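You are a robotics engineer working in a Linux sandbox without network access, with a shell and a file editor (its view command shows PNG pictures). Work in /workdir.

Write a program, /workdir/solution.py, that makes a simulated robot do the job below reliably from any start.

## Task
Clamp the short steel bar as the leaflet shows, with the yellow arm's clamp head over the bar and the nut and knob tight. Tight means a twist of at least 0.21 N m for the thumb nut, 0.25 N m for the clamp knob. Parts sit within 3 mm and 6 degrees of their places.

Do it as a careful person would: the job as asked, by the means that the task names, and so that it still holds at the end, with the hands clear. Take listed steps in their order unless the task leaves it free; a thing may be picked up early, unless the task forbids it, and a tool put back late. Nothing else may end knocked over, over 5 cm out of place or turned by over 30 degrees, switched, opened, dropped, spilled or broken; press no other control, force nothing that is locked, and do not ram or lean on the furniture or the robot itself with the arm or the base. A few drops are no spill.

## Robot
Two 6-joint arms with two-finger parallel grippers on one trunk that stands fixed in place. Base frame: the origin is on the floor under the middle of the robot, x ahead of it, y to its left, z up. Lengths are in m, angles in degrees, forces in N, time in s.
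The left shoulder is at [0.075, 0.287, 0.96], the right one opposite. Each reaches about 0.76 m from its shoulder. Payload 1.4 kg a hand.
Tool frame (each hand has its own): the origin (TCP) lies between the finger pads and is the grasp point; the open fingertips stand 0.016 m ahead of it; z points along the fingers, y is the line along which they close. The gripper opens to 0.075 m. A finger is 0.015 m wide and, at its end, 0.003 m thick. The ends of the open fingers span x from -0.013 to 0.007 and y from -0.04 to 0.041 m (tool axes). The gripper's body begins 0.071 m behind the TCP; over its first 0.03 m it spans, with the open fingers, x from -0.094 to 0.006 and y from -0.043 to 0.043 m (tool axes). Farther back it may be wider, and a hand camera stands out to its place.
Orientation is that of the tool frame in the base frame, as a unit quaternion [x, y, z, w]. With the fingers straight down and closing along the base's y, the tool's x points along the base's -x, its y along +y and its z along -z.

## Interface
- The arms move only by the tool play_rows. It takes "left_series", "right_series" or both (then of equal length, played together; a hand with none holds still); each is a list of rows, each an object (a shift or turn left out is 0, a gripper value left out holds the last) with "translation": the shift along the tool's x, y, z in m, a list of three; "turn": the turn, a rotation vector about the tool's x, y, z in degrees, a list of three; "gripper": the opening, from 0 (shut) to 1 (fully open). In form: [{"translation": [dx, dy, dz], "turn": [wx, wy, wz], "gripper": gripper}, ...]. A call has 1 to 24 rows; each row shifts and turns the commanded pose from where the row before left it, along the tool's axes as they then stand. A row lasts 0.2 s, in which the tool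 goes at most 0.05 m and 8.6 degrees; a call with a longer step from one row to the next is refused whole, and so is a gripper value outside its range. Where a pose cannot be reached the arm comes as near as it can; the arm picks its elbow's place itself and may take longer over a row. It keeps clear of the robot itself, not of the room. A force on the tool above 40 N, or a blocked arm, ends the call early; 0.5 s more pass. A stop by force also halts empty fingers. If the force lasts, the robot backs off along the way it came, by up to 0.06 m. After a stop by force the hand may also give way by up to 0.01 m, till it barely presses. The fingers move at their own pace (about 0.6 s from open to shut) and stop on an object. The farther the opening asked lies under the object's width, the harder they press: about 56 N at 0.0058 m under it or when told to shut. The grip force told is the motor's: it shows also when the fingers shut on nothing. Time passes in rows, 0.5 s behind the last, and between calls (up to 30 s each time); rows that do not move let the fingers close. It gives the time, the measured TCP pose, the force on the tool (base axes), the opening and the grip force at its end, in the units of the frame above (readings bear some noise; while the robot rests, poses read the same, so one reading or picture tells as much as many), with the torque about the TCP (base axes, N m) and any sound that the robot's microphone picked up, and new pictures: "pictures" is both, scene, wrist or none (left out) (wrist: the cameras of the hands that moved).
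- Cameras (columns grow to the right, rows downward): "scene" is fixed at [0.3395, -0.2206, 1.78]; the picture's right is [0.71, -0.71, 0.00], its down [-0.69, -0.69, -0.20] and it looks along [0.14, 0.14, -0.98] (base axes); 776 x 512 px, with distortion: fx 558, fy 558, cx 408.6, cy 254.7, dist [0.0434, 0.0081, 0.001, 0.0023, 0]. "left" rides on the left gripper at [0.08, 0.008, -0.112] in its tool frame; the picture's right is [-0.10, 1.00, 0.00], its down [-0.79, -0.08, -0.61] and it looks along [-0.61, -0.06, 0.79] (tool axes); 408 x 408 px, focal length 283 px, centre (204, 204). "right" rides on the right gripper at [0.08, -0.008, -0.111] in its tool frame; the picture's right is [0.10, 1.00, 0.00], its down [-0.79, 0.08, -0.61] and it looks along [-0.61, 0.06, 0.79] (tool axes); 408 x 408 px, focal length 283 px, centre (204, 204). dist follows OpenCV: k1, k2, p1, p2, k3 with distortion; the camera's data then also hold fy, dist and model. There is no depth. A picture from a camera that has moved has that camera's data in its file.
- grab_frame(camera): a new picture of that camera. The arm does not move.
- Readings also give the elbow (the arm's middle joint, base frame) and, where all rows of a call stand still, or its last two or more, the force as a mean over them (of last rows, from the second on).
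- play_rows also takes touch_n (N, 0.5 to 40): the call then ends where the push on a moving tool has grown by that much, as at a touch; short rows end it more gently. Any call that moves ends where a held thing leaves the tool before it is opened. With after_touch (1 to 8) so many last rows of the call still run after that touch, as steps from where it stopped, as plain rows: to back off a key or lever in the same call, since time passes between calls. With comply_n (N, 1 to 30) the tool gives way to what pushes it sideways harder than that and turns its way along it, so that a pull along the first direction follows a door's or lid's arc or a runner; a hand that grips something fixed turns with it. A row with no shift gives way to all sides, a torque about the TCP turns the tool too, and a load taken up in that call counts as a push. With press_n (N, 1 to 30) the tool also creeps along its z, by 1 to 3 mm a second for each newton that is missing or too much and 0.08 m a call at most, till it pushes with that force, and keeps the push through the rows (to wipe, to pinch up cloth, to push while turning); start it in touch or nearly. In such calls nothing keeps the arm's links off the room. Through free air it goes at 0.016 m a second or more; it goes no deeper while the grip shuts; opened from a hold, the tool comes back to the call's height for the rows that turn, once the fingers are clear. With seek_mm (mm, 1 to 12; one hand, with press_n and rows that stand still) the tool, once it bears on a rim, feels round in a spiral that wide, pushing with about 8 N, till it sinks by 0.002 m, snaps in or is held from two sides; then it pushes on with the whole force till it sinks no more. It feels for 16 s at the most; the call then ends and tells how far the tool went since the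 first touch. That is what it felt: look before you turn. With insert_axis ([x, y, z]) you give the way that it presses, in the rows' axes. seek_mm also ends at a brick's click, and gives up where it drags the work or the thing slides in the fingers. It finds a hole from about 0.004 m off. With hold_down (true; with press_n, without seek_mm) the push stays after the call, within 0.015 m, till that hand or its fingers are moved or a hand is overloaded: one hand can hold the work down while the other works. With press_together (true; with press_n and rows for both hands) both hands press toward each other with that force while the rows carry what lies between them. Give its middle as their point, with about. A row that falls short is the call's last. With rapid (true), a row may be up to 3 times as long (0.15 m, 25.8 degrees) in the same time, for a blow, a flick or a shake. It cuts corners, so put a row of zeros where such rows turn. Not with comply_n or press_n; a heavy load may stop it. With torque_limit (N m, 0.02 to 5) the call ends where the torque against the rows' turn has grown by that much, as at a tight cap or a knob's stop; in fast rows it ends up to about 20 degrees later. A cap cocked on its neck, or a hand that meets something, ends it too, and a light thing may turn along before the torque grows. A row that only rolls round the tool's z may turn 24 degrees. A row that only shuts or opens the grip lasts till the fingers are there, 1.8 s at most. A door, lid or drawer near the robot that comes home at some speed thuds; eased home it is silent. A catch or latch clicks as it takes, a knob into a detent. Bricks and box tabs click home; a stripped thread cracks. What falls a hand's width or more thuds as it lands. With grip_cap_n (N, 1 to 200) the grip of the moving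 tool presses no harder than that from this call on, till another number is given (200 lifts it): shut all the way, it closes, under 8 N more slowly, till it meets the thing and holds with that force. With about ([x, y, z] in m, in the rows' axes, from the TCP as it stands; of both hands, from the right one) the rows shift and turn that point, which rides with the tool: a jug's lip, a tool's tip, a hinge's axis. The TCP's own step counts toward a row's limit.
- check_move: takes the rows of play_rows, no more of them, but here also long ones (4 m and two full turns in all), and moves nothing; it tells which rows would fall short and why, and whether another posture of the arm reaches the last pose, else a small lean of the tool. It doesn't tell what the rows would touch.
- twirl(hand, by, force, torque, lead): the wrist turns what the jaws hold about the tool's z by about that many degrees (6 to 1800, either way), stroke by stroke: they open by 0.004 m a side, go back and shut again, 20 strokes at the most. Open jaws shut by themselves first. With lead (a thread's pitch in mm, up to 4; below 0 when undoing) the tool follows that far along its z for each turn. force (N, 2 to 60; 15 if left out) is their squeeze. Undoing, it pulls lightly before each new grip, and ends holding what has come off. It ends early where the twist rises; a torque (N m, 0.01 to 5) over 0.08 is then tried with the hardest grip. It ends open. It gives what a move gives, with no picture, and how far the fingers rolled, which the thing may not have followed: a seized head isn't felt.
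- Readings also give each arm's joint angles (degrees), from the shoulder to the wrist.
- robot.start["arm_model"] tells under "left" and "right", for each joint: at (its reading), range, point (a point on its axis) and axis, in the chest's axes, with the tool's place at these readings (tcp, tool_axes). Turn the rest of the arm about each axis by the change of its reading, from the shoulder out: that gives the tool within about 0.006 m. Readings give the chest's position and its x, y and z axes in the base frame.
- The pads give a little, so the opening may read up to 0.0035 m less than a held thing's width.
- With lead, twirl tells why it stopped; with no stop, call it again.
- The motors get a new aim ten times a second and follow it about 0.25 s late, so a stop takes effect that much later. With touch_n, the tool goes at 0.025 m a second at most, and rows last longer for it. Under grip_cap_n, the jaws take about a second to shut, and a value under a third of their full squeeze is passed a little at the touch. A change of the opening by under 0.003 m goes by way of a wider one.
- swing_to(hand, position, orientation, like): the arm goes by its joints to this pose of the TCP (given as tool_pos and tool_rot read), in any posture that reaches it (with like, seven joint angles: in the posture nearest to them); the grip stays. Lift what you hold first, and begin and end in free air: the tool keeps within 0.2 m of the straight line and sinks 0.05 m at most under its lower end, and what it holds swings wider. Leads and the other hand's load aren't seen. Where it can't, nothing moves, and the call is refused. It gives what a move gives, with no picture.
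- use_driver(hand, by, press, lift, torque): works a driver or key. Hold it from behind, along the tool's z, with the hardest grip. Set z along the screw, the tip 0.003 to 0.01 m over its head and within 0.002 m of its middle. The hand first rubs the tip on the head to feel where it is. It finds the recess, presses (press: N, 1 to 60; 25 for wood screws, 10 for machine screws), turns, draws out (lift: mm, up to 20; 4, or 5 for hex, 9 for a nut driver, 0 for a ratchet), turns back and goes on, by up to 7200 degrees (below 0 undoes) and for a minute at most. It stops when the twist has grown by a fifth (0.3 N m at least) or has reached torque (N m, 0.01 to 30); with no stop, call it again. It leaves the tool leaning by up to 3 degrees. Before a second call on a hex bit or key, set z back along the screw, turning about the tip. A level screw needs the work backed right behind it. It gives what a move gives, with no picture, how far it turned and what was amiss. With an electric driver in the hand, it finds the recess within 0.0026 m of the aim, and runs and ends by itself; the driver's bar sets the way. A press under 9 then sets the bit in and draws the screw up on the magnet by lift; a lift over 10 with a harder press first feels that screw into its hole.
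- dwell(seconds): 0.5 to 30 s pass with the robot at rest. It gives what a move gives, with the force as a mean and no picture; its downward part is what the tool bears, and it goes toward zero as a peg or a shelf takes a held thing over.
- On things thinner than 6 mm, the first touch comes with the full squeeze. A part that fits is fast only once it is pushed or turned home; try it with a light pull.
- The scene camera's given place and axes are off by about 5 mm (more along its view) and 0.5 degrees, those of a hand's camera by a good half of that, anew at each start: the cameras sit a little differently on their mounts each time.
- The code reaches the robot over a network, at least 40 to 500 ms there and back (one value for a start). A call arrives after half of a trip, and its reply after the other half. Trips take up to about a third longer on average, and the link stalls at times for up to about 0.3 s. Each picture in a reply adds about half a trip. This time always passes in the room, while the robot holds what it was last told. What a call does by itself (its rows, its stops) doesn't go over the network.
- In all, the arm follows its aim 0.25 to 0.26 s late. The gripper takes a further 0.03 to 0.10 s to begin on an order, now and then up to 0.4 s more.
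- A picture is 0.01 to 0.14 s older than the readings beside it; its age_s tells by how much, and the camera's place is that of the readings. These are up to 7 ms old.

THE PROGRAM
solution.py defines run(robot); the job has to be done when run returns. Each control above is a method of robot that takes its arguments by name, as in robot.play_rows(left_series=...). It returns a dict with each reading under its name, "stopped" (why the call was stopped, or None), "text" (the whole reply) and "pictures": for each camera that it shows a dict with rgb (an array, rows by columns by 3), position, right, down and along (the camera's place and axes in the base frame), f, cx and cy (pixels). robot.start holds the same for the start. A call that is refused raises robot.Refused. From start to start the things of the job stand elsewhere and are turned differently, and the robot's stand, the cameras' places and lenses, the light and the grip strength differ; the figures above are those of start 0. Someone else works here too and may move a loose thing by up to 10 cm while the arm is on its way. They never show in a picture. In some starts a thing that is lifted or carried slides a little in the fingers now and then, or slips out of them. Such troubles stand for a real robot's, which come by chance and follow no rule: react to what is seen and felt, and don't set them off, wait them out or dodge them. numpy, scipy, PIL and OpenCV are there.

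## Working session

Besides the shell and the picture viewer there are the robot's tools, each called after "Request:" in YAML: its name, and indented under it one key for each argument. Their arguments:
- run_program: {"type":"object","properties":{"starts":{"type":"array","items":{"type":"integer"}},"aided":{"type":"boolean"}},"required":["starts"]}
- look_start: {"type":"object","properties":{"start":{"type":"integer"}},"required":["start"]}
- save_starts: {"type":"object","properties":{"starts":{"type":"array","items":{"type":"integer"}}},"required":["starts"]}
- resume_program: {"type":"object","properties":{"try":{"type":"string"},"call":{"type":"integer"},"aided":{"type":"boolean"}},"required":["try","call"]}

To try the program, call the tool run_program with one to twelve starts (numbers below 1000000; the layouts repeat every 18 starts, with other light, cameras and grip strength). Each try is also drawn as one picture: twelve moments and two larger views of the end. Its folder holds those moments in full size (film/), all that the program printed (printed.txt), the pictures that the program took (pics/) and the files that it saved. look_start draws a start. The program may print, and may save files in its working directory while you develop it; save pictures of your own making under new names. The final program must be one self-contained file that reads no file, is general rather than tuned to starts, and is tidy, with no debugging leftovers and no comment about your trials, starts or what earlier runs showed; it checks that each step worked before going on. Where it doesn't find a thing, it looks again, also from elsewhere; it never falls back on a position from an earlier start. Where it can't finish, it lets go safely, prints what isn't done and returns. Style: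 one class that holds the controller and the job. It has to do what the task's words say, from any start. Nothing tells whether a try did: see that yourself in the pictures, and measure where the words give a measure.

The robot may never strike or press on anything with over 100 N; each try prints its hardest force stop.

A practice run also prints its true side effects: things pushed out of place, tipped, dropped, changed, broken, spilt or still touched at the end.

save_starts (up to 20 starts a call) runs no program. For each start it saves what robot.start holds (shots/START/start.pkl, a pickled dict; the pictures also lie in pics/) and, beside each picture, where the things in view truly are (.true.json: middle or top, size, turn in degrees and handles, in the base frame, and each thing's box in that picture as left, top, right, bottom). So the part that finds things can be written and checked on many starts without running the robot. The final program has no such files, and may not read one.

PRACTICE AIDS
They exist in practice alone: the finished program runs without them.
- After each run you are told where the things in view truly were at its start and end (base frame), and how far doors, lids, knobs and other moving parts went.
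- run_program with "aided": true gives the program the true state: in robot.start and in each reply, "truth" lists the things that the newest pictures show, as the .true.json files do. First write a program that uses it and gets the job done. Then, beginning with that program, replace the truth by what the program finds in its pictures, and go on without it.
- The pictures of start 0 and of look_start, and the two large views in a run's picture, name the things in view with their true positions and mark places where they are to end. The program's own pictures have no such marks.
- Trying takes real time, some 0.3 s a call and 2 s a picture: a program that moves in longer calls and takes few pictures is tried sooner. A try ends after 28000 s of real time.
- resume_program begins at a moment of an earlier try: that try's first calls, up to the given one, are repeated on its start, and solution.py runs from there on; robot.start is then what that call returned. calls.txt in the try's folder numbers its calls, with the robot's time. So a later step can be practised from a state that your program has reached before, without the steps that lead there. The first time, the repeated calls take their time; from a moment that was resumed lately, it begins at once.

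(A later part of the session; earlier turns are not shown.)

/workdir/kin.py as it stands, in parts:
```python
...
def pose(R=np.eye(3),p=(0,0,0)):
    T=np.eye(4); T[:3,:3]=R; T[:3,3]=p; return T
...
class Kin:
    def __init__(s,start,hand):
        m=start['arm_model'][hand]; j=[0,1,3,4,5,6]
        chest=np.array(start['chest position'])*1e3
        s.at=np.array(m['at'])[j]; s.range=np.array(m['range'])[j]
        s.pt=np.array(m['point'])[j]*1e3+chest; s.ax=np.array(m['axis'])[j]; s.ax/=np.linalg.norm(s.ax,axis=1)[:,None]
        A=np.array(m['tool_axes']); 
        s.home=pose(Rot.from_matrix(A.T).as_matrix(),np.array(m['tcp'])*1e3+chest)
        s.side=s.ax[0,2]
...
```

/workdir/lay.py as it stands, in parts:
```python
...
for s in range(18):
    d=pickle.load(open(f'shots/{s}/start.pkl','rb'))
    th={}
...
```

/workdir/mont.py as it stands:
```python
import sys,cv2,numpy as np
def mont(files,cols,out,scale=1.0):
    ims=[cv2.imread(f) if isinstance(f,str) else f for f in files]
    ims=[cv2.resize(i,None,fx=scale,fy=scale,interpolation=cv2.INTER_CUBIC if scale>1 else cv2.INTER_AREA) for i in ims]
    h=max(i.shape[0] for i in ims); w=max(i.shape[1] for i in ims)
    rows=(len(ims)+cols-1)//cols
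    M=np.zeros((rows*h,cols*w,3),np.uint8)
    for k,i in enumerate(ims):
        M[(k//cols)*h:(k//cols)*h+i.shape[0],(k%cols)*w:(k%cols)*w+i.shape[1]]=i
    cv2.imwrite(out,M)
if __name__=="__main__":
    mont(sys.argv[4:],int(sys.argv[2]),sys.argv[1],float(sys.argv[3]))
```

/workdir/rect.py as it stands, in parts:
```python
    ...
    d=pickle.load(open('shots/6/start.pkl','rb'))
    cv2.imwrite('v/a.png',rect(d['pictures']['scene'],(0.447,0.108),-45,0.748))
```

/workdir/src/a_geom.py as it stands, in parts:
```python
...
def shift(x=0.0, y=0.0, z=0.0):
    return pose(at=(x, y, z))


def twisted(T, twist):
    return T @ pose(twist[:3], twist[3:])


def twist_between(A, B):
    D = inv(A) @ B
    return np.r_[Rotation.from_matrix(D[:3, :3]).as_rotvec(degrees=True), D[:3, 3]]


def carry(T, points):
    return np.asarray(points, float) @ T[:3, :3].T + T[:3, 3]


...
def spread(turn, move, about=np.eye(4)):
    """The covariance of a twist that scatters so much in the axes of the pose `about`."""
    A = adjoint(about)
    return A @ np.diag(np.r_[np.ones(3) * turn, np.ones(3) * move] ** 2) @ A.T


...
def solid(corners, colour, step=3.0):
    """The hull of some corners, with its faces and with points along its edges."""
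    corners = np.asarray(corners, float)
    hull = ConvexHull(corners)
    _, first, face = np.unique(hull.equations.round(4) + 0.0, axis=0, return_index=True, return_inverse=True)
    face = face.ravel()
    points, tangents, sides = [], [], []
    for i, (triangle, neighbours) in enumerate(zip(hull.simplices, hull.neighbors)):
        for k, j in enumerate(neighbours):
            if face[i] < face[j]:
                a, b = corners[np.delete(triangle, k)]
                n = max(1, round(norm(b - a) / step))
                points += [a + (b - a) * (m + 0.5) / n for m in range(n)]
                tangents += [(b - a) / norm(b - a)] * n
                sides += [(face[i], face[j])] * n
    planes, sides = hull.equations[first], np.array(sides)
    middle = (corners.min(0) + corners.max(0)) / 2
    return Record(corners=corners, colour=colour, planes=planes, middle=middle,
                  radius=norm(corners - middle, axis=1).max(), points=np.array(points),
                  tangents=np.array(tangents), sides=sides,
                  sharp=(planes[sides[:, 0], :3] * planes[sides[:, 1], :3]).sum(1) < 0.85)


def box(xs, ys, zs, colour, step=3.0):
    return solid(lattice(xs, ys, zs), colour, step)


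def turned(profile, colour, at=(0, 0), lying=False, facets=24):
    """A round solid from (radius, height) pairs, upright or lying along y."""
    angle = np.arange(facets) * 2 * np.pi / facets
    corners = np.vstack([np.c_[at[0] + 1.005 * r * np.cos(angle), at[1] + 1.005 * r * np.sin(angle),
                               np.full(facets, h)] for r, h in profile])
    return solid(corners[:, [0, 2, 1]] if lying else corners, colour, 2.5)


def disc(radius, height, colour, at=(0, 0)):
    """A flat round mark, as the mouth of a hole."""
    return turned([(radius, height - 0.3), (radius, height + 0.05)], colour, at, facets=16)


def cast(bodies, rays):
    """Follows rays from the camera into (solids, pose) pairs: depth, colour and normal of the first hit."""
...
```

View /workdir/v/a.png

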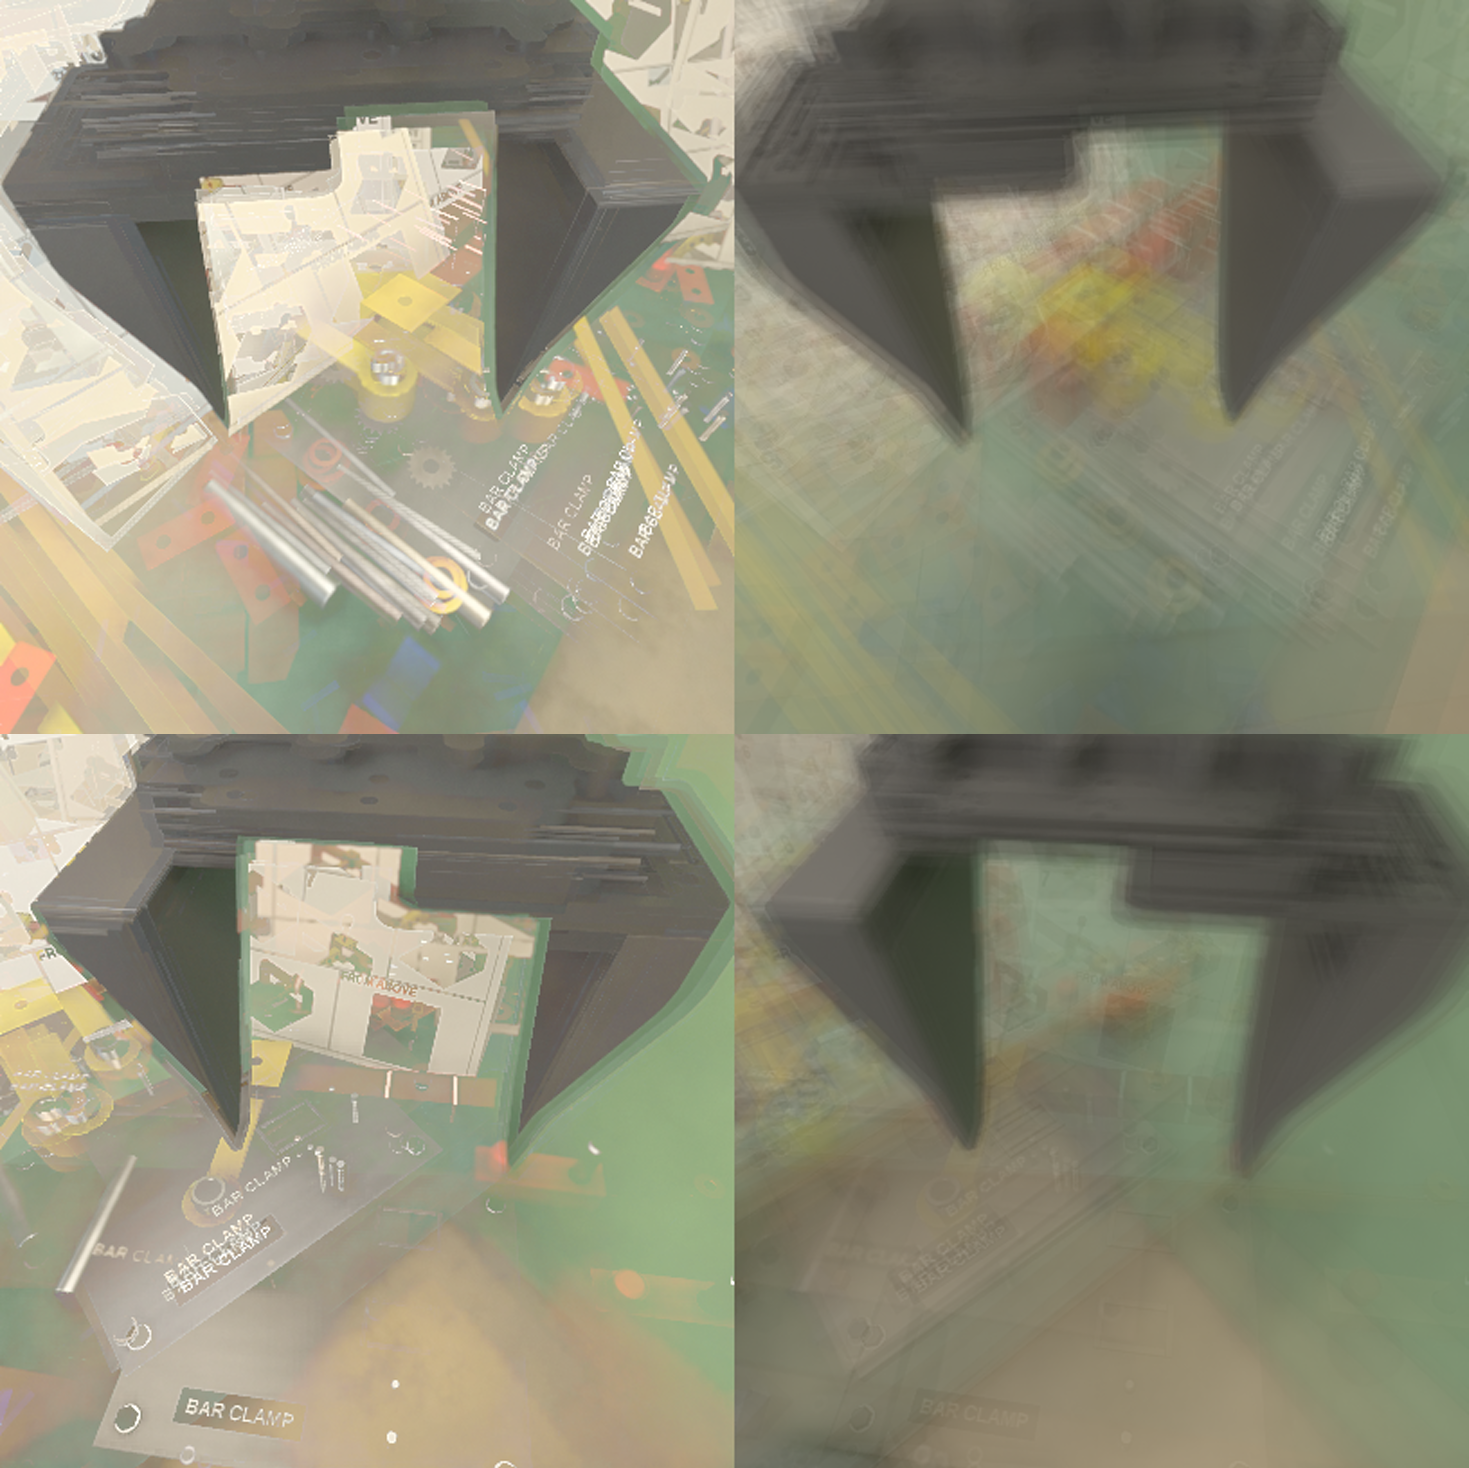

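```bash
cd /workdir; cat > g.py <<'E'
import pickle,numpy as np,cv2
from scipy.spatial.transform import Rotation as Rot
from kin import *
from mont import mont
M=pose(Rot.from_rotvec([-30.55,-27.7,81.11],degrees=True).as_matrix(),(80,-8,-111))
I=np.mean([pickle.load(open(f'shots/{s}/start.pkl','rb'))['pictures']['right']['rgb'] for s in range(18)],0)
I=(255*(I/255)**.6).astype(np.uint8)[...,::-1]
out=[]
def pr(P):
    c=(P-M[:3,3])@M[:3,:3]; return (c[...,:2]/c[...,2:]*282.9+203.5).astype(np.float32)
s=5
for mode in(37.5,-37.5,None):
    if mode: A,B=np.meshgrid(np.arange(-90,20,1/s),np.arange(-100,30,1/s)); P=np.stack([A,A*0+mode,B],-1); a0=-90
    else: A,B=np.meshgrid(np.arange(-70,70,1/s),np.arange(-100,30,1/s)); P=np.stack([A*0+6,A,B],-1); a0=-70
    m=pr(P); im=cv2.remap(np.ascontiguousarray(I),m[...,0],m[...,1],cv2.INTER_CUBIC)
    for a in range(a0,70,10):
        cv2.putText(im,str(a),((a-a0)*s-8,12),0,.35,(255,255,255))
        for b in range(-100,30,10):
            cv2.circle(im,((a-a0)*s,(b+100)*s),1,(0,255,255),-1); cv2.putText(im,str(b),(0,(b+100)*s+4),0,.35,(255,255,255))
    out.append(im)
cv2.imwrite('v/a.png',np.hstack(out))
E
python3 g.py
```

```text
(no output)
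```

View /workdir/v/a.png

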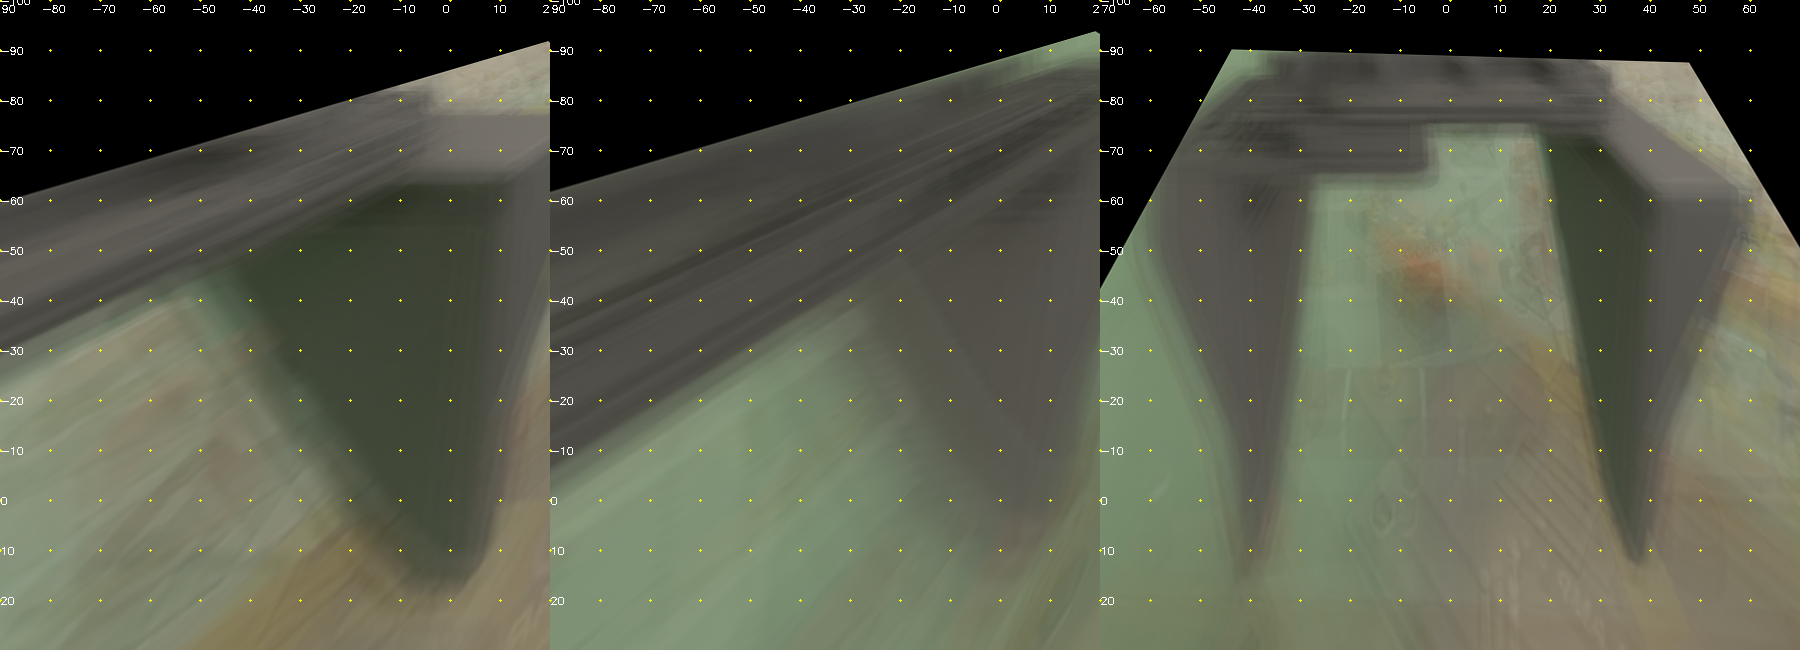

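```bash
cd /workdir/src; cat > c_fit.py <<'E'


# ---------------------------------------------------------------- fitting shapes to pictures

def view_of(picture):
    """A picture with its lens distortion taken out, and the camera's pose as the robot tells it."""
    f, centre = picture["f"], np.array([picture["cx"], picture["cy"]]) - 0.5
    rgb = np.ascontiguousarray(picture["rgb"])
    if "dist" in picture:
        lens = np.array([[f, 0, centre[0]], [0, picture["fy"], centre[1]], [0, 0, 1]])
        plain = np.array([[f, 0, centre[0]], [0, f, centre[1]], [0, 0, 1]])
        rgb = cv2.undistort(rgb, lens, np.array(picture["dist"], float), None, plain)
    axes = Rotation.from_matrix(np.c_[picture["right"], picture["down"], picture["along"]]).as_matrix()
    return Record(rgb=cv2.GaussianBlur(rgb.astype(np.float32), (0, 0), 0.6), f=f, centre=centre,
                  size=np.array(rgb.shape[1::-1]), told=pose(axes, 1000 * np.array(picture["position"])))


def project(view, points):
    return points[..., :2] / np.maximum(points[..., 2:], 1) * view.f + view.centre


def rays_through(view, pixels):
    return np.c_[(pixels - view.centre) / view.f, np.ones(len(pixels))]


def within(view, pixels, margin=0):
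    return ((pixels >= margin) & (pixels <= view.size - 1 - margin)).all(-1)


def sample(image, pixels):
    pixels = pixels.astype(np.float32)
    return cv2.remap(image, pixels[..., 0], pixels[..., 1], cv2.INTER_LINEAR, borderMode=cv2.BORDER_REPLICATE)


def tone(rgb):
    """Log colour as brightness, red against green, and blue against both."""
    return np.log(rgb + 12) @ np.array([[0.5, 1.2, -0.5], [0.6, -1.2, -0.5], [0.2, 0.0, 1.0]], np.float32)


def flow(view, T, points):
    """Pixels of a body's points, and how they move with a twist of the body."""
    c = carry(T, points)
    lens = np.zeros((len(c), 2, 3))
    lens[:, 0, 0] = lens[:, 1, 1] = view.f / c[:, 2]
    lens[:, :, 2] = -view.f * c[:, :2] / c[:, 2:] ** 2
    along = lens @ T[:3, :3]
    return project(view, c), np.concatenate([np.radians(np.cross(points[:, None], along)), along], 2)


def outline(view, solids, T, others, up):
    """The edge points of a body that a camera can see, with the step of colour to expect at each."""
    eye = inv(T)[:3, 3]
    keep = []
    for s in solids:
        facing = (s.planes[:, :3] @ eye + s.planes[:, 3] > 0)[s.sides]
        keep.append((facing[:, 0] != facing[:, 1]) | (s.sharp & facing[:, 0]))
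    index = np.flatnonzero(np.concatenate(keep))
    points, tangents = (np.vstack([getattr(s, k) for s in solids])[index] for k in ("points", "tangents"))
    c = carry(T, points)
    pixels = project(view, c)
    along = project(view, carry(T, points + tangents)) - pixels
    ok = np.flatnonzero((c[:, 2] > 20) & within(view, pixels, 4) & (norm(along, axis=1) * c[:, 2] > 0.2 * view.f))
    index, points, c, pixels, along = index[ok], points[ok], c[ok], pixels[ok], along[ok]
    across = along[:, ::-1] * (1, -1) / norm(along, axis=1)[:, None]
    probes = np.vstack([pixels + k * across for k in (0, -1, 1, -3, 3)])
    depth, colours, normals = cast([(solids, T)] + others, rays_through(view, probes))
    colours, light = colours.reshape(5, -1), (normals @ up).reshape(5, -1)
    light[colours == ""] = 1
    shades = [tone(np.array([COLOURS[k] for k in colours[i]]).reshape(-1, 3)
                   * (0.68 + 0.32 * light[i][:, None])) for i in (1, 2)]
    step = shades[1] - shades[0]
    normals = normals.reshape(5, -1, 3)
    unsure = (norm(step, axis=1) < 0.2) | np.isin(colours[1:3], ("steel",)).any(0)
    step[norm(step, axis=1) < 0.2] = X
    ok = ((depth[:len(c)] > c[:, 2] - 0.8) & ~(colours == "hand").any(0)
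          & ((colours[1] != colours[2]) | ((normals[1] * normals[2]).sum(1) < 0.8)))
    return Record(index=index[ok], points=points[ok], across=across[ok], unsure=unsure[ok],
                  step=step[ok] / norm(step[ok], axis=1)[:, None], colours=colours[1:3, ok],
                  weight=np.minimum(1, norm(along[ok], axis=1) * 0.75))


def likeness(steps, expected, unsure):
    """From 0 to 1: how well steps of colour that are seen agree with those expected."""
    size = norm(steps, axis=-1) + 1e-6
    cosine = (steps * expected).sum(-1) / size
    cosine = np.where(unsure, np.maximum(np.abs(cosine) * 0.8, 0.6), np.maximum(cosine, 0))
    return cosine ** 3 * size ** 2 / (size ** 2 + 0.12 ** 2)


def edges_near(view, edge, pixels, reach):
    """Looks across each edge point for steps in the picture: their offsets and their likeness."""
    offsets = np.arange(-reach - 2, reach + 2.01, 0.5)
    line = pixels[:, None] + offsets[:, None] * edge.across[:, None]
    beside = edge.across[:, None, ::-1] * (1, -1)
    profile = sum(sample(view.rgb, line + k * beside) for k in (-1.2, 0, 1.2)) / 3
    slope = norm(profile[:, 4:] - profile[:, :-4], axis=2)
    before, peak, after = slope[:, :-2], slope[:, 1:-1], slope[:, 2:]
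    tones = tone(profile)
    score = likeness(tones[:, 6:] - tones[:, :-6], edge.step[:, None], edge.unsure[:, None])
    score *= (peak > before) & (peak >= after)
    found = offsets[3:-3] + 0.25 * np.clip((after - before) / (2 * peak - before - after + 1e-9), -1, 1)
    best = np.argsort(-score, 1)[:, :max(2, int(reach // 2))]
    return np.take_along_axis(found, best, 1), np.take_along_axis(score, best, 1)


def refine(view, edge, T, prior, firmness, widths):
    """Draws a body's edges onto those in the picture, looking less and less widely."""
    for width in widths:
        pixels, motion = flow(view, T, edge.points)
        J = np.einsum("ni,nij->nj", edge.across, motion)
        found, score = edges_near(view, edge, pixels, np.ceil(2.5 * width))
        off, twist = twist_between(prior, T), np.zeros(6)
        for _ in range(4):
            miss = found - (J @ twist)[:, None]
            belief = score * np.exp(-0.5 * (miss / width) ** 2)
            total = belief.sum(1)
            aim = (belief * found).sum(1) / (total + 1e-9)
            weight = edge.weight * total / (total + 0.25)
            info = (J.T * weight) @ J / (EDGE_NOISE * max(1, width)) ** 2
            pull = (J.T * weight) @ aim / (EDGE_NOISE * max(1, width)) ** 2
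            twist = np.linalg.solve(info + firmness, pull - firmness @ off)
        T = twisted(T, twist)
    off = off + twist
    matched = edge.weight @ belief.max(1)
    return Record(pose=T, info=info, matched=matched, share=matched / edge.weight.sum(), edge=edge,
                  merit=matched - off @ firmness @ off, aim=aim - J @ twist, weight=weight)


def likely_poses(view, edge, T, covariance, count):
    """Tries many poses round T against a blurred chart of the picture's edges and gives the best few."""
    pick = np.unique(np.linspace(0, len(edge.points) - 1, 300).astype(int))
    pixels, motion = flow(view, T, edge.points[pick])
    tones = cv2.resize(tone(view.rgb), None, fx=0.5, fy=0.5, interpolation=cv2.INTER_AREA)
    low = np.maximum((pixels.min(0) / 2 - 40).astype(int), 0)
    high = (pixels.max(0) / 2 + 40).astype(int)
    slopes = [cv2.Sobel(tones[low[1]:high[1], low[0]:high[0]], -1, *d, ksize=1) for d in ((1, 0), (0, 1))]
    sector = np.round(np.arctan2(edge.across[pick, 1], edge.across[pick, 0]) / (np.pi / 6))
    kinds, kind = np.unique(np.c_[sector % 12, np.round(edge.step[pick] * 1.5), edge.unsure[pick]],
                            axis=0, return_inverse=True)
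    charts = []
    for k in kinds:
        steps = np.cos(k[0] * np.pi / 6) * slopes[0] + np.sin(k[0] * np.pi / 6) * slopes[1]
        side = np.cos(k[0] * np.pi / 6) * slopes[1] - np.sin(k[0] * np.pi / 6) * slopes[0]
        power = (steps ** 2).sum(2)
        chart = likeness(steps, (k[1:4] / norm(k[1:4])).astype(np.float32), k[4] > 0) \
            * (power / (power + (side ** 2).sum(2) + 1e-6)) ** 3
        chart = cv2.GaussianBlur(cv2.dilate(chart.astype(np.float32), np.ones((3, 3))), (0, 0), 1.0)
        charts.append(np.pad(chart - cv2.blur(chart, (15, 15)) * 0.7, 1))
    charts, firmness = np.array(charts), inv(covariance)

    def merit(twists):
        at = ((pixels + np.einsum("nij,kj->kni", motion, twists, optimize=True)) / 2 - low + 1.25).astype(int)
        at = np.clip(at, 0, np.array(charts.shape[:0:-1]) - 1)
        return charts[kind.ravel(), at[..., 1], at[..., 0]] @ edge.weight[pick] \
            - 0.3 * ((twists @ firmness) * twists).sum(1)

    draw, root = np.random.default_rng(0), np.linalg.cholesky(covariance)
    twists = 1.3 * draw.standard_normal((4000, 6)) @ root.T
    grain = np.linalg.cholesky(inv(firmness + np.einsum("nij,nik->jk", motion, motion) / len(pick) / 3 ** 2))
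    twists = twists[np.argsort(-merit(twists))[:40]]
    for scale in (1, 0.8, 0.6, 0.4):
        tries = twists[:, None] + scale * draw.standard_normal((40, 30, 6)) @ grain.T
        tries[:, 0] = twists
        twists = tries[np.arange(40), merit(tries.reshape(-1, 6)).reshape(40, 30).argmax(1)]
    chosen = []
    for twist in twists[np.argsort(-merit(twists))]:
        if len(chosen) < count and all(norm(motion @ (twist - other), axis=1).mean() > 3 for other in chosen):
            chosen.append(twist)
    return [twisted(T, twist) for twist in chosen]


def fit(view, solids, prior, covariance, others, up, search=0):
    """The pose of a body in the camera's axes, near a prior one; None if too little of it is in view."""
    edge, firmness = outline(view, solids, prior, others, up), inv(covariance)
    if len(edge.points) < 8:
        return None
    starts = [prior] + (likely_poses(view, edge, prior, covariance, search) if search else [])
    best = max((refine(view, edge, T, prior, firmness, (4, 2.5, 1.5, 1)) for T in starts), key=lambda r: r.merit)
    edge = outline(view, solids, best.pose, others, up)
    if len(edge.points) < 8:
        return None
    return refine(view, edge, best.pose, prior, firmness, (2, 1.2, 0.8))
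E
cd ..; cat > model0.py <<'E'
EDGE_NOISE=1.0
COLOURS = {"": (70, 100, 75), "plate": (110, 100, 88), "red": (135, 30, 18), "yellow": (190, 165, 15),
           "white": (190, 180, 160), "dark": (35, 33, 30), "steel": (150, 145, 130), "wood": (150, 100, 55),
           "blue": (30, 60, 110), "orange": (195, 70, 20), "brass": (160, 115, 30), "cherry": (185, 35, 25),
           "hand": (45, 43, 40), "finger": (45, 43, 40), "label": (50, 47, 44), "hole": (45, 20, 8)}
G=dict(pl=-188,pr=88,pf=-135,pb=131,pz=10,
  bl=-172,br=71,bf=-116,bb=69,bw=8,bh=5,
  ll=-141.5,lr=-58,lf=-115,lb=-96,
  k1=-38,k2=38,ki=23.3,kj=13.3,ko=27.5,kp=17.5,kz=13.5,
  dv=-78,dr=4,dz=22,sv=-110,sr=4,sz=50,
  gl=-186,gr=86,gf=97,gb=127,gz0=77,gz1=107,pw=26,
  w0=24,w1=27,hr=4.5,hv=112,
  cu=-134,cw=23,cf=88,cb=136,cz0=68,cz1=118,aw=12,az0=80,az1=104,er=20,ez0=70,ez1=106,ev=0,tr=12,tz=118,ti=8,
  hu=150,hv0=-6,wl=130,wr=231,wf=-21,wb=11,wz=30,pu=151,pv=-5,prr=11,pz1=52,ru=211,rr=7,rz=72,
  bu=-248,bv=5,bz=20)
def fixture(g,car=True):
    g=Record(**g); S=[box((g.pl,g.pr),(g.pf,g.pb),(0,g.pz),'plate',4)]
    for u in(g.bl,g.br):
        for v in(g.bf,g.bb):
            S+=[turned([(g.bw,g.pz-1),(g.bw,g.pz+1)],'white',(u,v),facets=16)]
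            S+=[turned([(6,g.pz),(6,g.pz+g.bh)],'hand',(u,v),facets=8)]
    S+=[box((g.ll,g.lr),(g.lf,g.lb),(g.pz-1,g.pz+.1),'label')]
    for v in(g.k1,g.k2):
        for s in(-1,1):
            S+=[box((s*g.ki,s*g.ko),(v-g.kp,v+g.kp),(g.pz-1,g.kz),'plate'),box((-g.ko,g.ko),(v+s*g.kj,v+s*g.kp),(g.pz-1,g.kz),'plate')]
    S+=[turned([(g.dr,g.pz-1),(g.dr,g.dz-1),(g.dr-1,g.dz)],'steel',(0,g.dv),facets=16),turned([(g.sr,g.pz-1),(g.sr,g.sz-1),(g.sr-1,g.sz)],'steel',(0,g.sv),facets=16)]
    S+=[box((g.gl,g.gr),(g.gf,g.gb),(g.gz0,g.gz1),'red',4),box((g.gl,g.gl+g.pw),(g.gf,g.gb),(g.pz-1,g.gz0+1),'red',4),box((g.gr-g.pw,g.gr),(g.gf,g.gb),(g.pz-1,g.gz0+1),'red',4)]
    for s in(-1,1): S+=[box((s*g.w0,s*g.w1),(g.gf-.2,g.gb+.2),(g.gz0+1,g.gz1+.2),'white')]
    S+=[disc(g.hr,g.gz1,'hole',(0,g.hv))]
    u=g.cu
    S+=[box((u-g.cw,u+g.cw),(g.cf,g.cb),(g.cz0,g.cz1),'yellow'),disc(g.hr,g.cz1,'hole',(u,g.hv)),box((u-g.aw,u+g.aw),(10,100),(g.az0,g.az1),'yellow'),
        turned([(g.er,g.ez0),(g.er,g.ez1)],'yellow',(u,g.ev),facets=32),turned([(g.tr,g.ez1-1),(g.tr,g.tz-1.5),(g.tr-1.5,g.tz)],'steel',(u,g.ev)),disc(g.ti,g.tz,'hole',(u,g.ev))]
    S+=[box((g.wl,g.wr),(g.wf,g.wb),(0,g.wz),'wood'),turned([(g.prr,g.wz),(g.prr,g.pz1-2),(g.prr-2,g.pz1)],'cherry',(g.pu,g.pv)),turned([(g.rr,0),(g.rr,g.rz-1.5),(g.rr-1.5,g.rz)],'steel',(g.ru,g.pv))]
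    S+=[turned([(12.5,g.bv-60),(12.5,g.bv+60)],'steel',(g.bu,g.bz),lying=True)]
    return S
def handmask(w):
    S=[box((-100,9),(-70,70),(-105,-62),'hand',99)]
    for s in(-1,1):
        S.append(solid([(x,s*(w/2+y),z) for z,x0,x1,t in((20,-10,8,6),(-60,-56,11,26)) for x in(x0,x1) for y in(-3,t)],'hand',99))
    return S
E
cat > dev.py <<'E'
import pickle,json,time,sys
for f in('src/a_geom.py','model0.py','src/c_fit.py'): exec(open('/workdir/'+f).read())
from mont import mont
np.set_printoptions(precision=2,suppress=True,linewidth=170)
MOUNT={'left':pose((-28.42,-31.36,91.75),(80,8,-111)),'right':pose((-30.55,-27.7,81.11),(80,-8,-111))}
def trueF(truth):
    arm=[t for t in truth if 'clamp arm' in t['name']][0]; a=np.array(arm['axis']); a/=norm(a); b=np.cross(Z,a)
    return pose(np.array([a,b,Z]).T,np.array(arm['centre'])*1e3+134*a-62*b-92*Z)
def draw(view,rs,k=2,txt=''):
    im=cv2.resize((255*(view.rgb[...,::-1]/255)**.75).astype(np.uint8),None,fx=k,fy=k,interpolation=cv2.INTER_CUBIC)
    for r in rs:
        if r is None: continue
        px=project(view,carry(r.pose,r.edge.points))
        for p,w in zip(px,r.weight/r.edge.weight):
            cv2.circle(im,tuple((((p+.5)*k-.5)*16).astype(int)),14,(255,255,0) if w>.4 else (255,0,255),-1,cv2.LINE_AA,4)
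    if im.shape[0]==im.shape[1]: im=im[::-1,::-1].copy()
    cv2.putText(im,txt,(5,im.shape[0]-8),0,.6,(255,255,255),2)
    return im
E
cat > t.py <<'E'
from dev import *
L=[l for l in pickle.load(open('runs/004_start24/log.pkl','rb')) if l['tag']]
F=trueF(L[0]['truth']); S=fixture(G); ims=[]
for i in(0,2,4,9,11,13,25,30,34):
    l=L[i]; h=l['hand']; v=view_of(l['pictures'][h]); T=inv(v.told)@F
    t=time.time()
    r=fit(v,S,T,spread(3,7,inv(T)@inv(MOUNT[h])@shift(z=-100)),[(handmask(l[h+'_width']*1e3),inv(MOUNT[h]))],T[:3,2],4)
    print(i,time.time()-t,r.matched,r.share,twist_between(v.told@inv(MOUNT[h]),F@inv(r.pose)@inv(MOUNT[h])))
    ims.append(draw(v,[r],1.3,str(i)))
mont(ims,3,'v/a.png')
E
python3 t.py
```

```text
0 0.9575061798095703 137.8084129503949 0.38899181907840175 [-0.09 -0.17  0.71 -9.86 -5.13  0.39]
2 0.595259428024292 121.64466966153934 0.5111427550951224 [-1.3  -0.62  0.08 -6.82 -8.11  1.43]
4 0.9566986560821533 186.95748119963125 0.34672119421703185 [ 0.31 -1.1  -0.52 -5.84 -5.44  1.66]
9 0.9244160652160645 161.6304809846345 0.3100644262930822 [ 0.73  0.67 -0.58 -6.59 -7.3  -0.58]
11 1.0574512481689453 109.53119092564056 0.2337552036299295 [ 1.12  0.83 -0.55 -4.5  -2.37 -9.96]
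13 0.6135733127593994 127.37024703934222 0.3324476966613267 [ -2.11   0.17  -0.72  -7.07 -10.74  -0.15]
25 1.0474278926849365 141.76329258124403 0.32144465371793796 [ -2.87   2.2   -1.05 -12.03   7.4    8.34]
30 1.364090919494629 195.01167300677335 0.32969733397338924 [ 0.64  2.33 -1.28 -4.7  10.69  8.91]
34 1.347740888595581 200.84916321901684 0.259145538714304 [ 0.74  0.25 -2.04  7.61  0.48  5.89]
```

View /workdir/v/a.png

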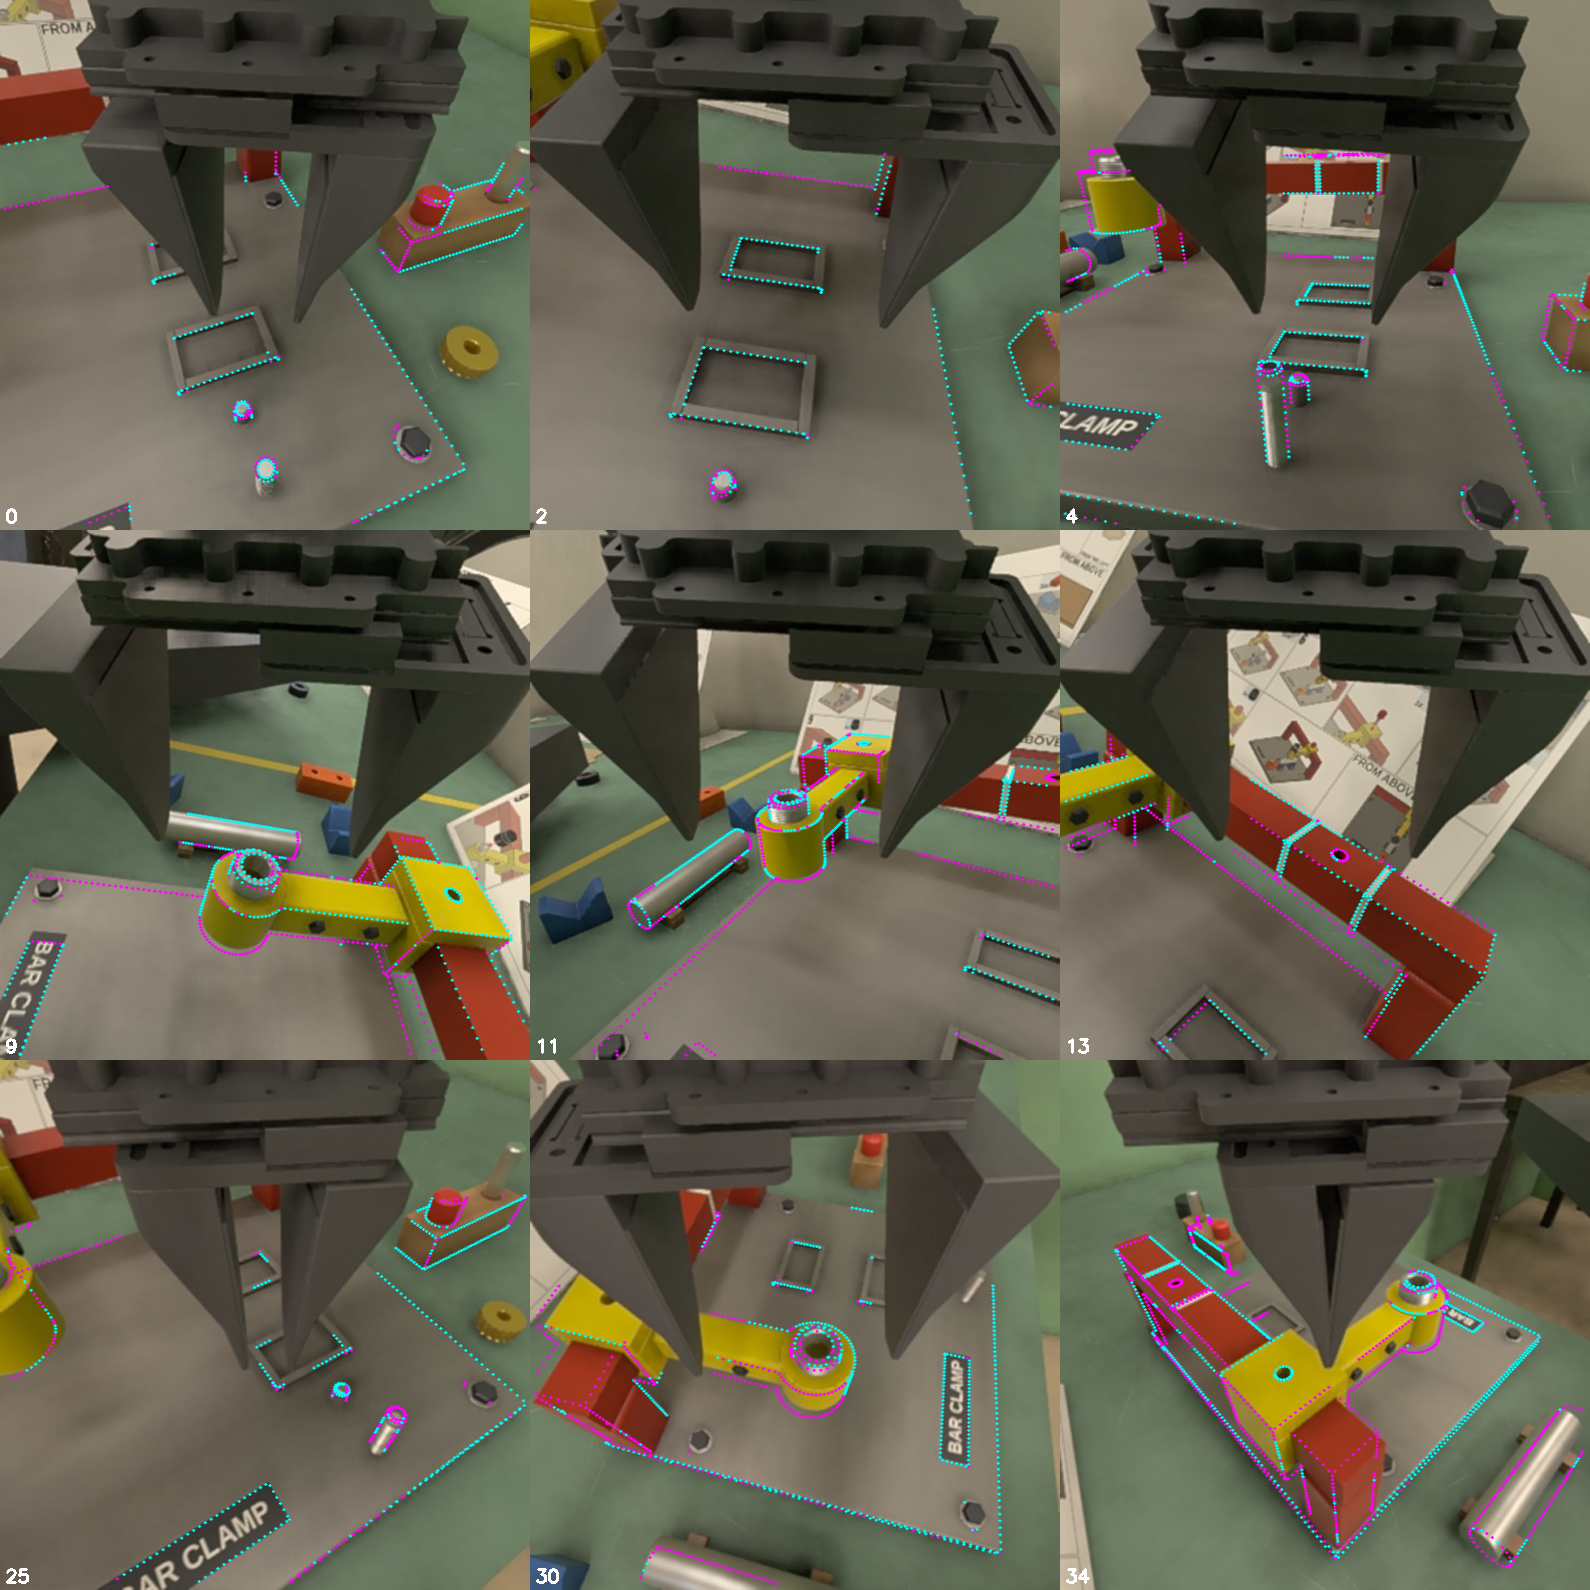

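```bash
cd /workdir; cat > ba.py <<'E'
from dev import *
def bary(S):
    out=[];o=0
    for s in S:
        for p,t in zip(s.points,s.tangents):
            d=s.corners-p; on=np.flatnonzero(norm(np.cross(d,t),axis=1)<1e-5); x=d[on]@t
            a,b=on[x.argmin()],on[x.argmax()]; out.append((a+o,b+o,-x.min()/(x.max()-x.min())))
        o+=len(s.corners)
    out=np.array(out); return out[:,0].astype(int),out[:,1].astype(int),out[:,2]
def ba(model,g,obs,sig,rounds,verbose=True):
    """obs: Records(view,T,prior,cov,others,up, [arg])"""
    keys=list(g); g0=np.array([g[k] for k in keys],float); x=g0.copy(); sg=np.array([sig.get(k,sig['*']) for k in keys])
    for width in rounds:
        cache={}
        H=np.diag(1/sg**2); b=(g0-x)/sg**2; back=[]; tot=0;n=0
        for o in obs:
            arg=getattr(o,'arg',())
            if arg not in cache:
                S=model(dict(zip(keys,x)),*arg); ia,ib,t=bary(S); C=np.vstack([s.corners for s in S]); D=[]
                real=globals()['solid']; import dev
                dev.solid=lambda c,*a,**k:Record(corners=np.asarray(c,float))
                for k in range(len(keys)):
                    y=x.copy(); y[k]+=.01
                    D.append((np.vstack([s.corners for s in model(dict(zip(keys,y)),*arg)])-C)/.01)
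                dev.solid=real
                D=np.array(D).transpose(1,2,0); cache[arg]=(S,D[ia]*(1-t)[:,None,None]+D[ib]*t[:,None,None])
            S,D=cache[arg]
            e=outline(o.view,S,o.T,o.others,o.up)
            if len(e.points)<20: continue
            firm=inv(o.cov); r=refine(o.view,e,o.T,o.prior,firm,(width*1.5,width)); o.T=r.pose; o.r=r
            px,mo=flow(o.view,o.T,e.points); J=np.einsum('ni,nij->nj',e.across,mo); K=np.einsum('ni,nij->nj',J[:,3:],D[e.index])
            w=r.weight/max(1,width)**2*getattr(o,'w',1)
            A=(J.T*w)@J+firm; B=(J.T*w)@K; ga=(J.T*w)@r.aim-firm@twist_between(o.prior,o.T)
            Ai=inv(A); H+=(K.T*w)@K-B.T@Ai@B; b+=(K.T*w)@r.aim-B.T@Ai@ga; back.append((o,Ai,B,ga)); tot+=r.weight@r.aim**2; n+=r.weight.sum()
        dx=np.linalg.solve(H,b)*1.3; x+=dx
        for o,Ai,B,ga in back: o.T=twisted(o.T,Ai@(ga-B@dx))
        if verbose: print(width,'rms',np.sqrt(tot/n).round(3),'share',np.mean([o.r.share for o,*_ in back]).round(3),'step',np.abs(dx).max().round(2),flush=True)
    sd=np.sqrt(np.diag(inv(H)))
    print(', '.join('%s=%.2f(%.2f)'%(k,a,s) for k,a,s in zip(keys,x,sd)))
    return dict(zip(keys,x))
E
cat > t.py <<'E'
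from ba import *
obs=[]; S=fixture(G)
for run in('004_start24','004_start6'):
    L=[l for l in pickle.load(open(f'runs/{run}/log.pkl','rb')) if l['tag']]
    F=trueF(L[0]['truth'])
    for i,l in enumerate(L):
        h=l['hand']; v=view_of(l['pictures'][h]); T=inv(v.told)@F
        cov=spread(3,8,inv(T)@inv(MOUNT[h])@shift(z=-100)); oth=[(handmask(l[h+'_width']*1e3),inv(MOUNT[h]))]
        r=fit(v,S,T,cov,oth,T[:3,2],4)
        if r is not None: obs.append(Record(view=v,T=r.pose,prior=T,cov=cov,others=oth,up=T[:3,2],run=run,i=i,h=h,q=np.array(l[h+'_joint angles'])[[0,1,3,4,5,6]],F=F,r=r,width=l[h+'_width']*1e3))
for s in(0,1,3,4,6,8,14,15,16,17):
    d=pickle.load(open(f'shots/{s}/start.pkl','rb')); F=trueF(json.load(open(f'shots/{s}/pics/000_scene.true.json'))['things'])
    v=view_of(d['pictures']['scene']); T=inv(v.told)@F; cov=spread(.5,5,inv(T))
    r=fit(v,S,T,cov,[],T[:3,2],3); obs.append(Record(view=v,T=r.pose,prior=T,cov=cov,others=[],up=T[:3,2],run='scene',i=s,r=r,F=F))
pickle.dump(obs,open('obs.pkl','wb'))
sig={'*':5,'pu':.1,'bu':.1,'ev':.01}
g=ba(fixture,G,obs,sig,(4,4,4,3,3,3,2,2,2))
pickle.dump((g,obs),open('obs.pkl','wb'))
E
time python3 t.py
```

```text
4 rms 1.631 share 0.51 step 4.7
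4 rms 1.056 share 0.542 step 2.4
4 rms 1.002 share 0.545 step 1.61
3 rms 0.822 share 0.537 step 2.72
3 rms 0.8 share 0.539 step 5.64
3 rms 0.856 share 0.537 step 2.93
2 rms 0.708 share 0.523 step 5.69
2 rms 0.684 share 0.529 step 0.57
2 rms 0.678 share 0.529 step 0.33
pl=-192.51(0.11), pr=88.41(0.10), pf=-135.48(0.16), pb=135.34(0.21), pz=10.80(0.11), bl=-175.17(0.44), br=71.28(0.17), bf=-117.96(0.20), bb=64.44(0.59), bw=8.08(0.10), bh=4.73(2.86), ll=-144.03(0.23), lr=-58.20(0.13), lf=-115.69(0.17), lb=-95.82(0.15), k1=-38.17(0.15), k2=38.46(0.17), ki=23.30(0.12), kj=13.12(0.11), ko=27.84(0.09), kp=17.94(0.10), kz=14.94(0.15), dv=-78.05(0.18), dr=3.15(0.05), dz=24.21(0.20), sv=-110.06(0.18), sr=3.62(0.04), sz=45.17(0.23), gl=-192.15(0.15), gr=90.03(0.14), gf=100.55(0.13), gb=131.46(0.15), gz0=77.60(0.19), gz1=102.90(0.18), pw=29.42(0.13), w0=24.42(0.11), w1=28.07(0.11), hr=4.40(0.10), hv=116.07(0.18), cu=-131.65(0.10), cw=24.29(0.09), cf=92.02(0.15), cb=140.01(0.19), cz0=70.24(0.27), cz1=115.30(0.20), aw=11.66(0.07), az0=78.48(0.20), az1=100.13(0.18), er=20.05(0.05), ez0=71.89(0.18), ez1=103.03(0.17), ev=-0.00(0.01), tr=11.80(0.06), tz=115.92(0.16), ti=8.31(0.06), hu=150.00(5.00), hv0=-6.00(5.00), wl=133.49(0.14), wr=231.98(0.27), wf=-17.73(0.21), wb=14.18(0.25), wz=31.24(0.12), pu=151.81(0.09), pv=-2.42(0.23), prr=10.30(0.08), pz1=51.12(0.19), ru=214.15(0.23), rr=4.82(0.10), rz=70.50(0.25), bu=-247.47(0.09), bv=9.60(0.19), bz=19.63(0.20)
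real	2m8.579s
user	3m8.998s
sys	0m2.842s
```

```bash
cd /workdir; sed -i '1i import os; os.environ["OMP_NUM_THREADS"]="1"; os.environ["OPENBLAS_NUM_THREADS"]="1"' dev.py; cat > t.py <<'E'
from ba import *
g,obs=pickle.load(open('obs.pkl','rb')); S=fixture(g)
for o in obs:
    r=fit(o.view,S,o.prior,o.cov,o.others,o.up,4)
    r2=fit(o.view,S,o.T,o.cov,o.others,o.up)
    if r is not None and r.matched>r2.matched+5: o.T=r.pose; print('re',o.run,o.i,r.share,r2.share)
g=ba(fixture,g,obs,{'*':5,'pu':.1,'bu':.1,'ev':.01},(2,1.5,1,1))
pickle.dump((g,obs),open('obs.pkl','wb'))
print([(o.i,round(float(o.r.share),2)) for o in obs])
mont([draw(obs[i].view,[obs[i].r],2,str(obs[i].i)) for i in(4,10,32,18)],2,'v/a.png')
E
time python3 t.py
```

```text
re 004_start6 27 0.5506356287698327 0.47414720959817513
2 rms 0.674 share 0.531 step 1.05
1.5 rms 0.56 share 0.52 step 1.26
1 rms 0.48 share 0.494 step 1.13
1 rms 0.459 share 0.497 step 0.32
pl=-191.70(0.08), pr=89.02(0.06), pf=-135.52(0.10), pb=134.85(0.12), pz=11.01(0.06), bl=-174.04(0.24), br=71.86(0.09), bf=-117.98(0.11), bb=62.79(0.32), bw=8.25(0.04), bh=1.66(2.97), ll=-143.57(0.12), lr=-58.17(0.07), lf=-115.75(0.09), lb=-95.86(0.08), k1=-38.46(0.08), k2=38.01(0.09), ki=23.25(0.06), kj=13.26(0.05), ko=27.93(0.04), kp=17.70(0.05), kz=15.31(0.08), dv=-78.25(0.10), dr=3.33(0.03), dz=24.98(0.11), sv=-110.26(0.10), sr=3.82(0.02), sz=45.89(0.12), gl=-191.37(0.09), gr=90.32(0.08), gf=100.66(0.07), gb=131.12(0.09), gz0=77.58(0.10), gz1=102.99(0.10), pw=29.65(0.07), w0=24.40(0.05), w1=28.05(0.06), hr=4.45(0.05), hv=115.98(0.10), cu=-131.15(0.07), cw=24.13(0.05), cf=91.92(0.08), cb=139.76(0.11), cz0=70.06(0.14), cz1=115.34(0.11), aw=11.70(0.04), az0=78.80(0.11), az1=100.35(0.10), er=20.04(0.03), ez0=72.17(0.10), ez1=103.28(0.09), ev=-0.00(0.01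), tr=11.89(0.03), tz=116.07(0.09), ti=8.42(0.03), hu=150.00(5.00), hv0=-6.00(5.00), wl=134.55(0.09), wr=233.70(0.16), wf=-17.37(0.11), wb=14.72(0.13), wz=31.43(0.06), pu=153.53(0.08), pv=-1.59(0.13), prr=10.35(0.04), pz1=51.30(0.10), ru=216.27(0.15), rr=4.65(0.06), rz=70.46(0.14), bu=-246.41(0.09), bv=9.71(0.10), bz=20.04(0.11)
[(0, 0.54), (1, 0.57), (2, 0.64), (3, 0.61), (4, 0.53), (5, 0.55), (6, 0.57), (7, 0.55), (8, 0.45), (9, 0.52), (10, 0.46), (11, 0.49), (12, 0.53), (13, 0.62), (14, 0.6), (15, 0.62), (16, 0.48), (17, 0.53), (18, 0.56), (19, 0.55), (20, 0.56), (21, 0.6), (22, 0.47), (23, 0.52), (24, 0.59), (25, 0.56), (26, 0.64), (27, 0.66), (28, 0.6), (29, 0.49), (30, 0.51), (31, 0.48), (32, 0.47), (33, 0.44), (34, 0.43), (35, 0.49), (36, 0.44), (37, 0.42), (38, 0.44), (39, 0.37), (40, 0.18), (41, 0.39), (42, 0.18), (43, 0.32), (44, 0.36), (45, 0.33), (0, 0.54), (1, 0.57), (2, 0.63), (3, 0.61), (4, 0.55), (5, 0.54), (6, 0.56), (7, 0.53), (8, 0.45), (9, 0.53), (10, 0.45), (11, 0.49), (12, 0.49), (13, 0.61), (14, 0.58), (15, 0.59), (16, 0.48), (17, 0.53), (18, 0.53), (19, 0.54), (20, 0.56), (21, 0.59), (22, 0.46), (23, 0.51), (24, 0.59), (25, 0.54), (26, 0.62), (27, 0.63), (28, 0.58), (29, 0.49), (30, 0.53), (31, 0.48), (32, 0.45), (33, 0.44), (34, 0.44), (35, 0.49), (36, 0.37), (37, 0.4), (38, 0.4), (39, 0.34), (40, 0.21), (41, 0.37), (42, 0.32), (43, 0.32), (44, 0.31), (45, 0.33), (0, 0.45), (1, 0.52), (3, 0.57), (4, 0.56), (6, 0.57), (8, 0.54), (14, 0.54), (15, 0.49), (16, 0.52), (17, 0.54)]
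real	1m52.030s
user	1m49.104s
sys	0m2.656s
```

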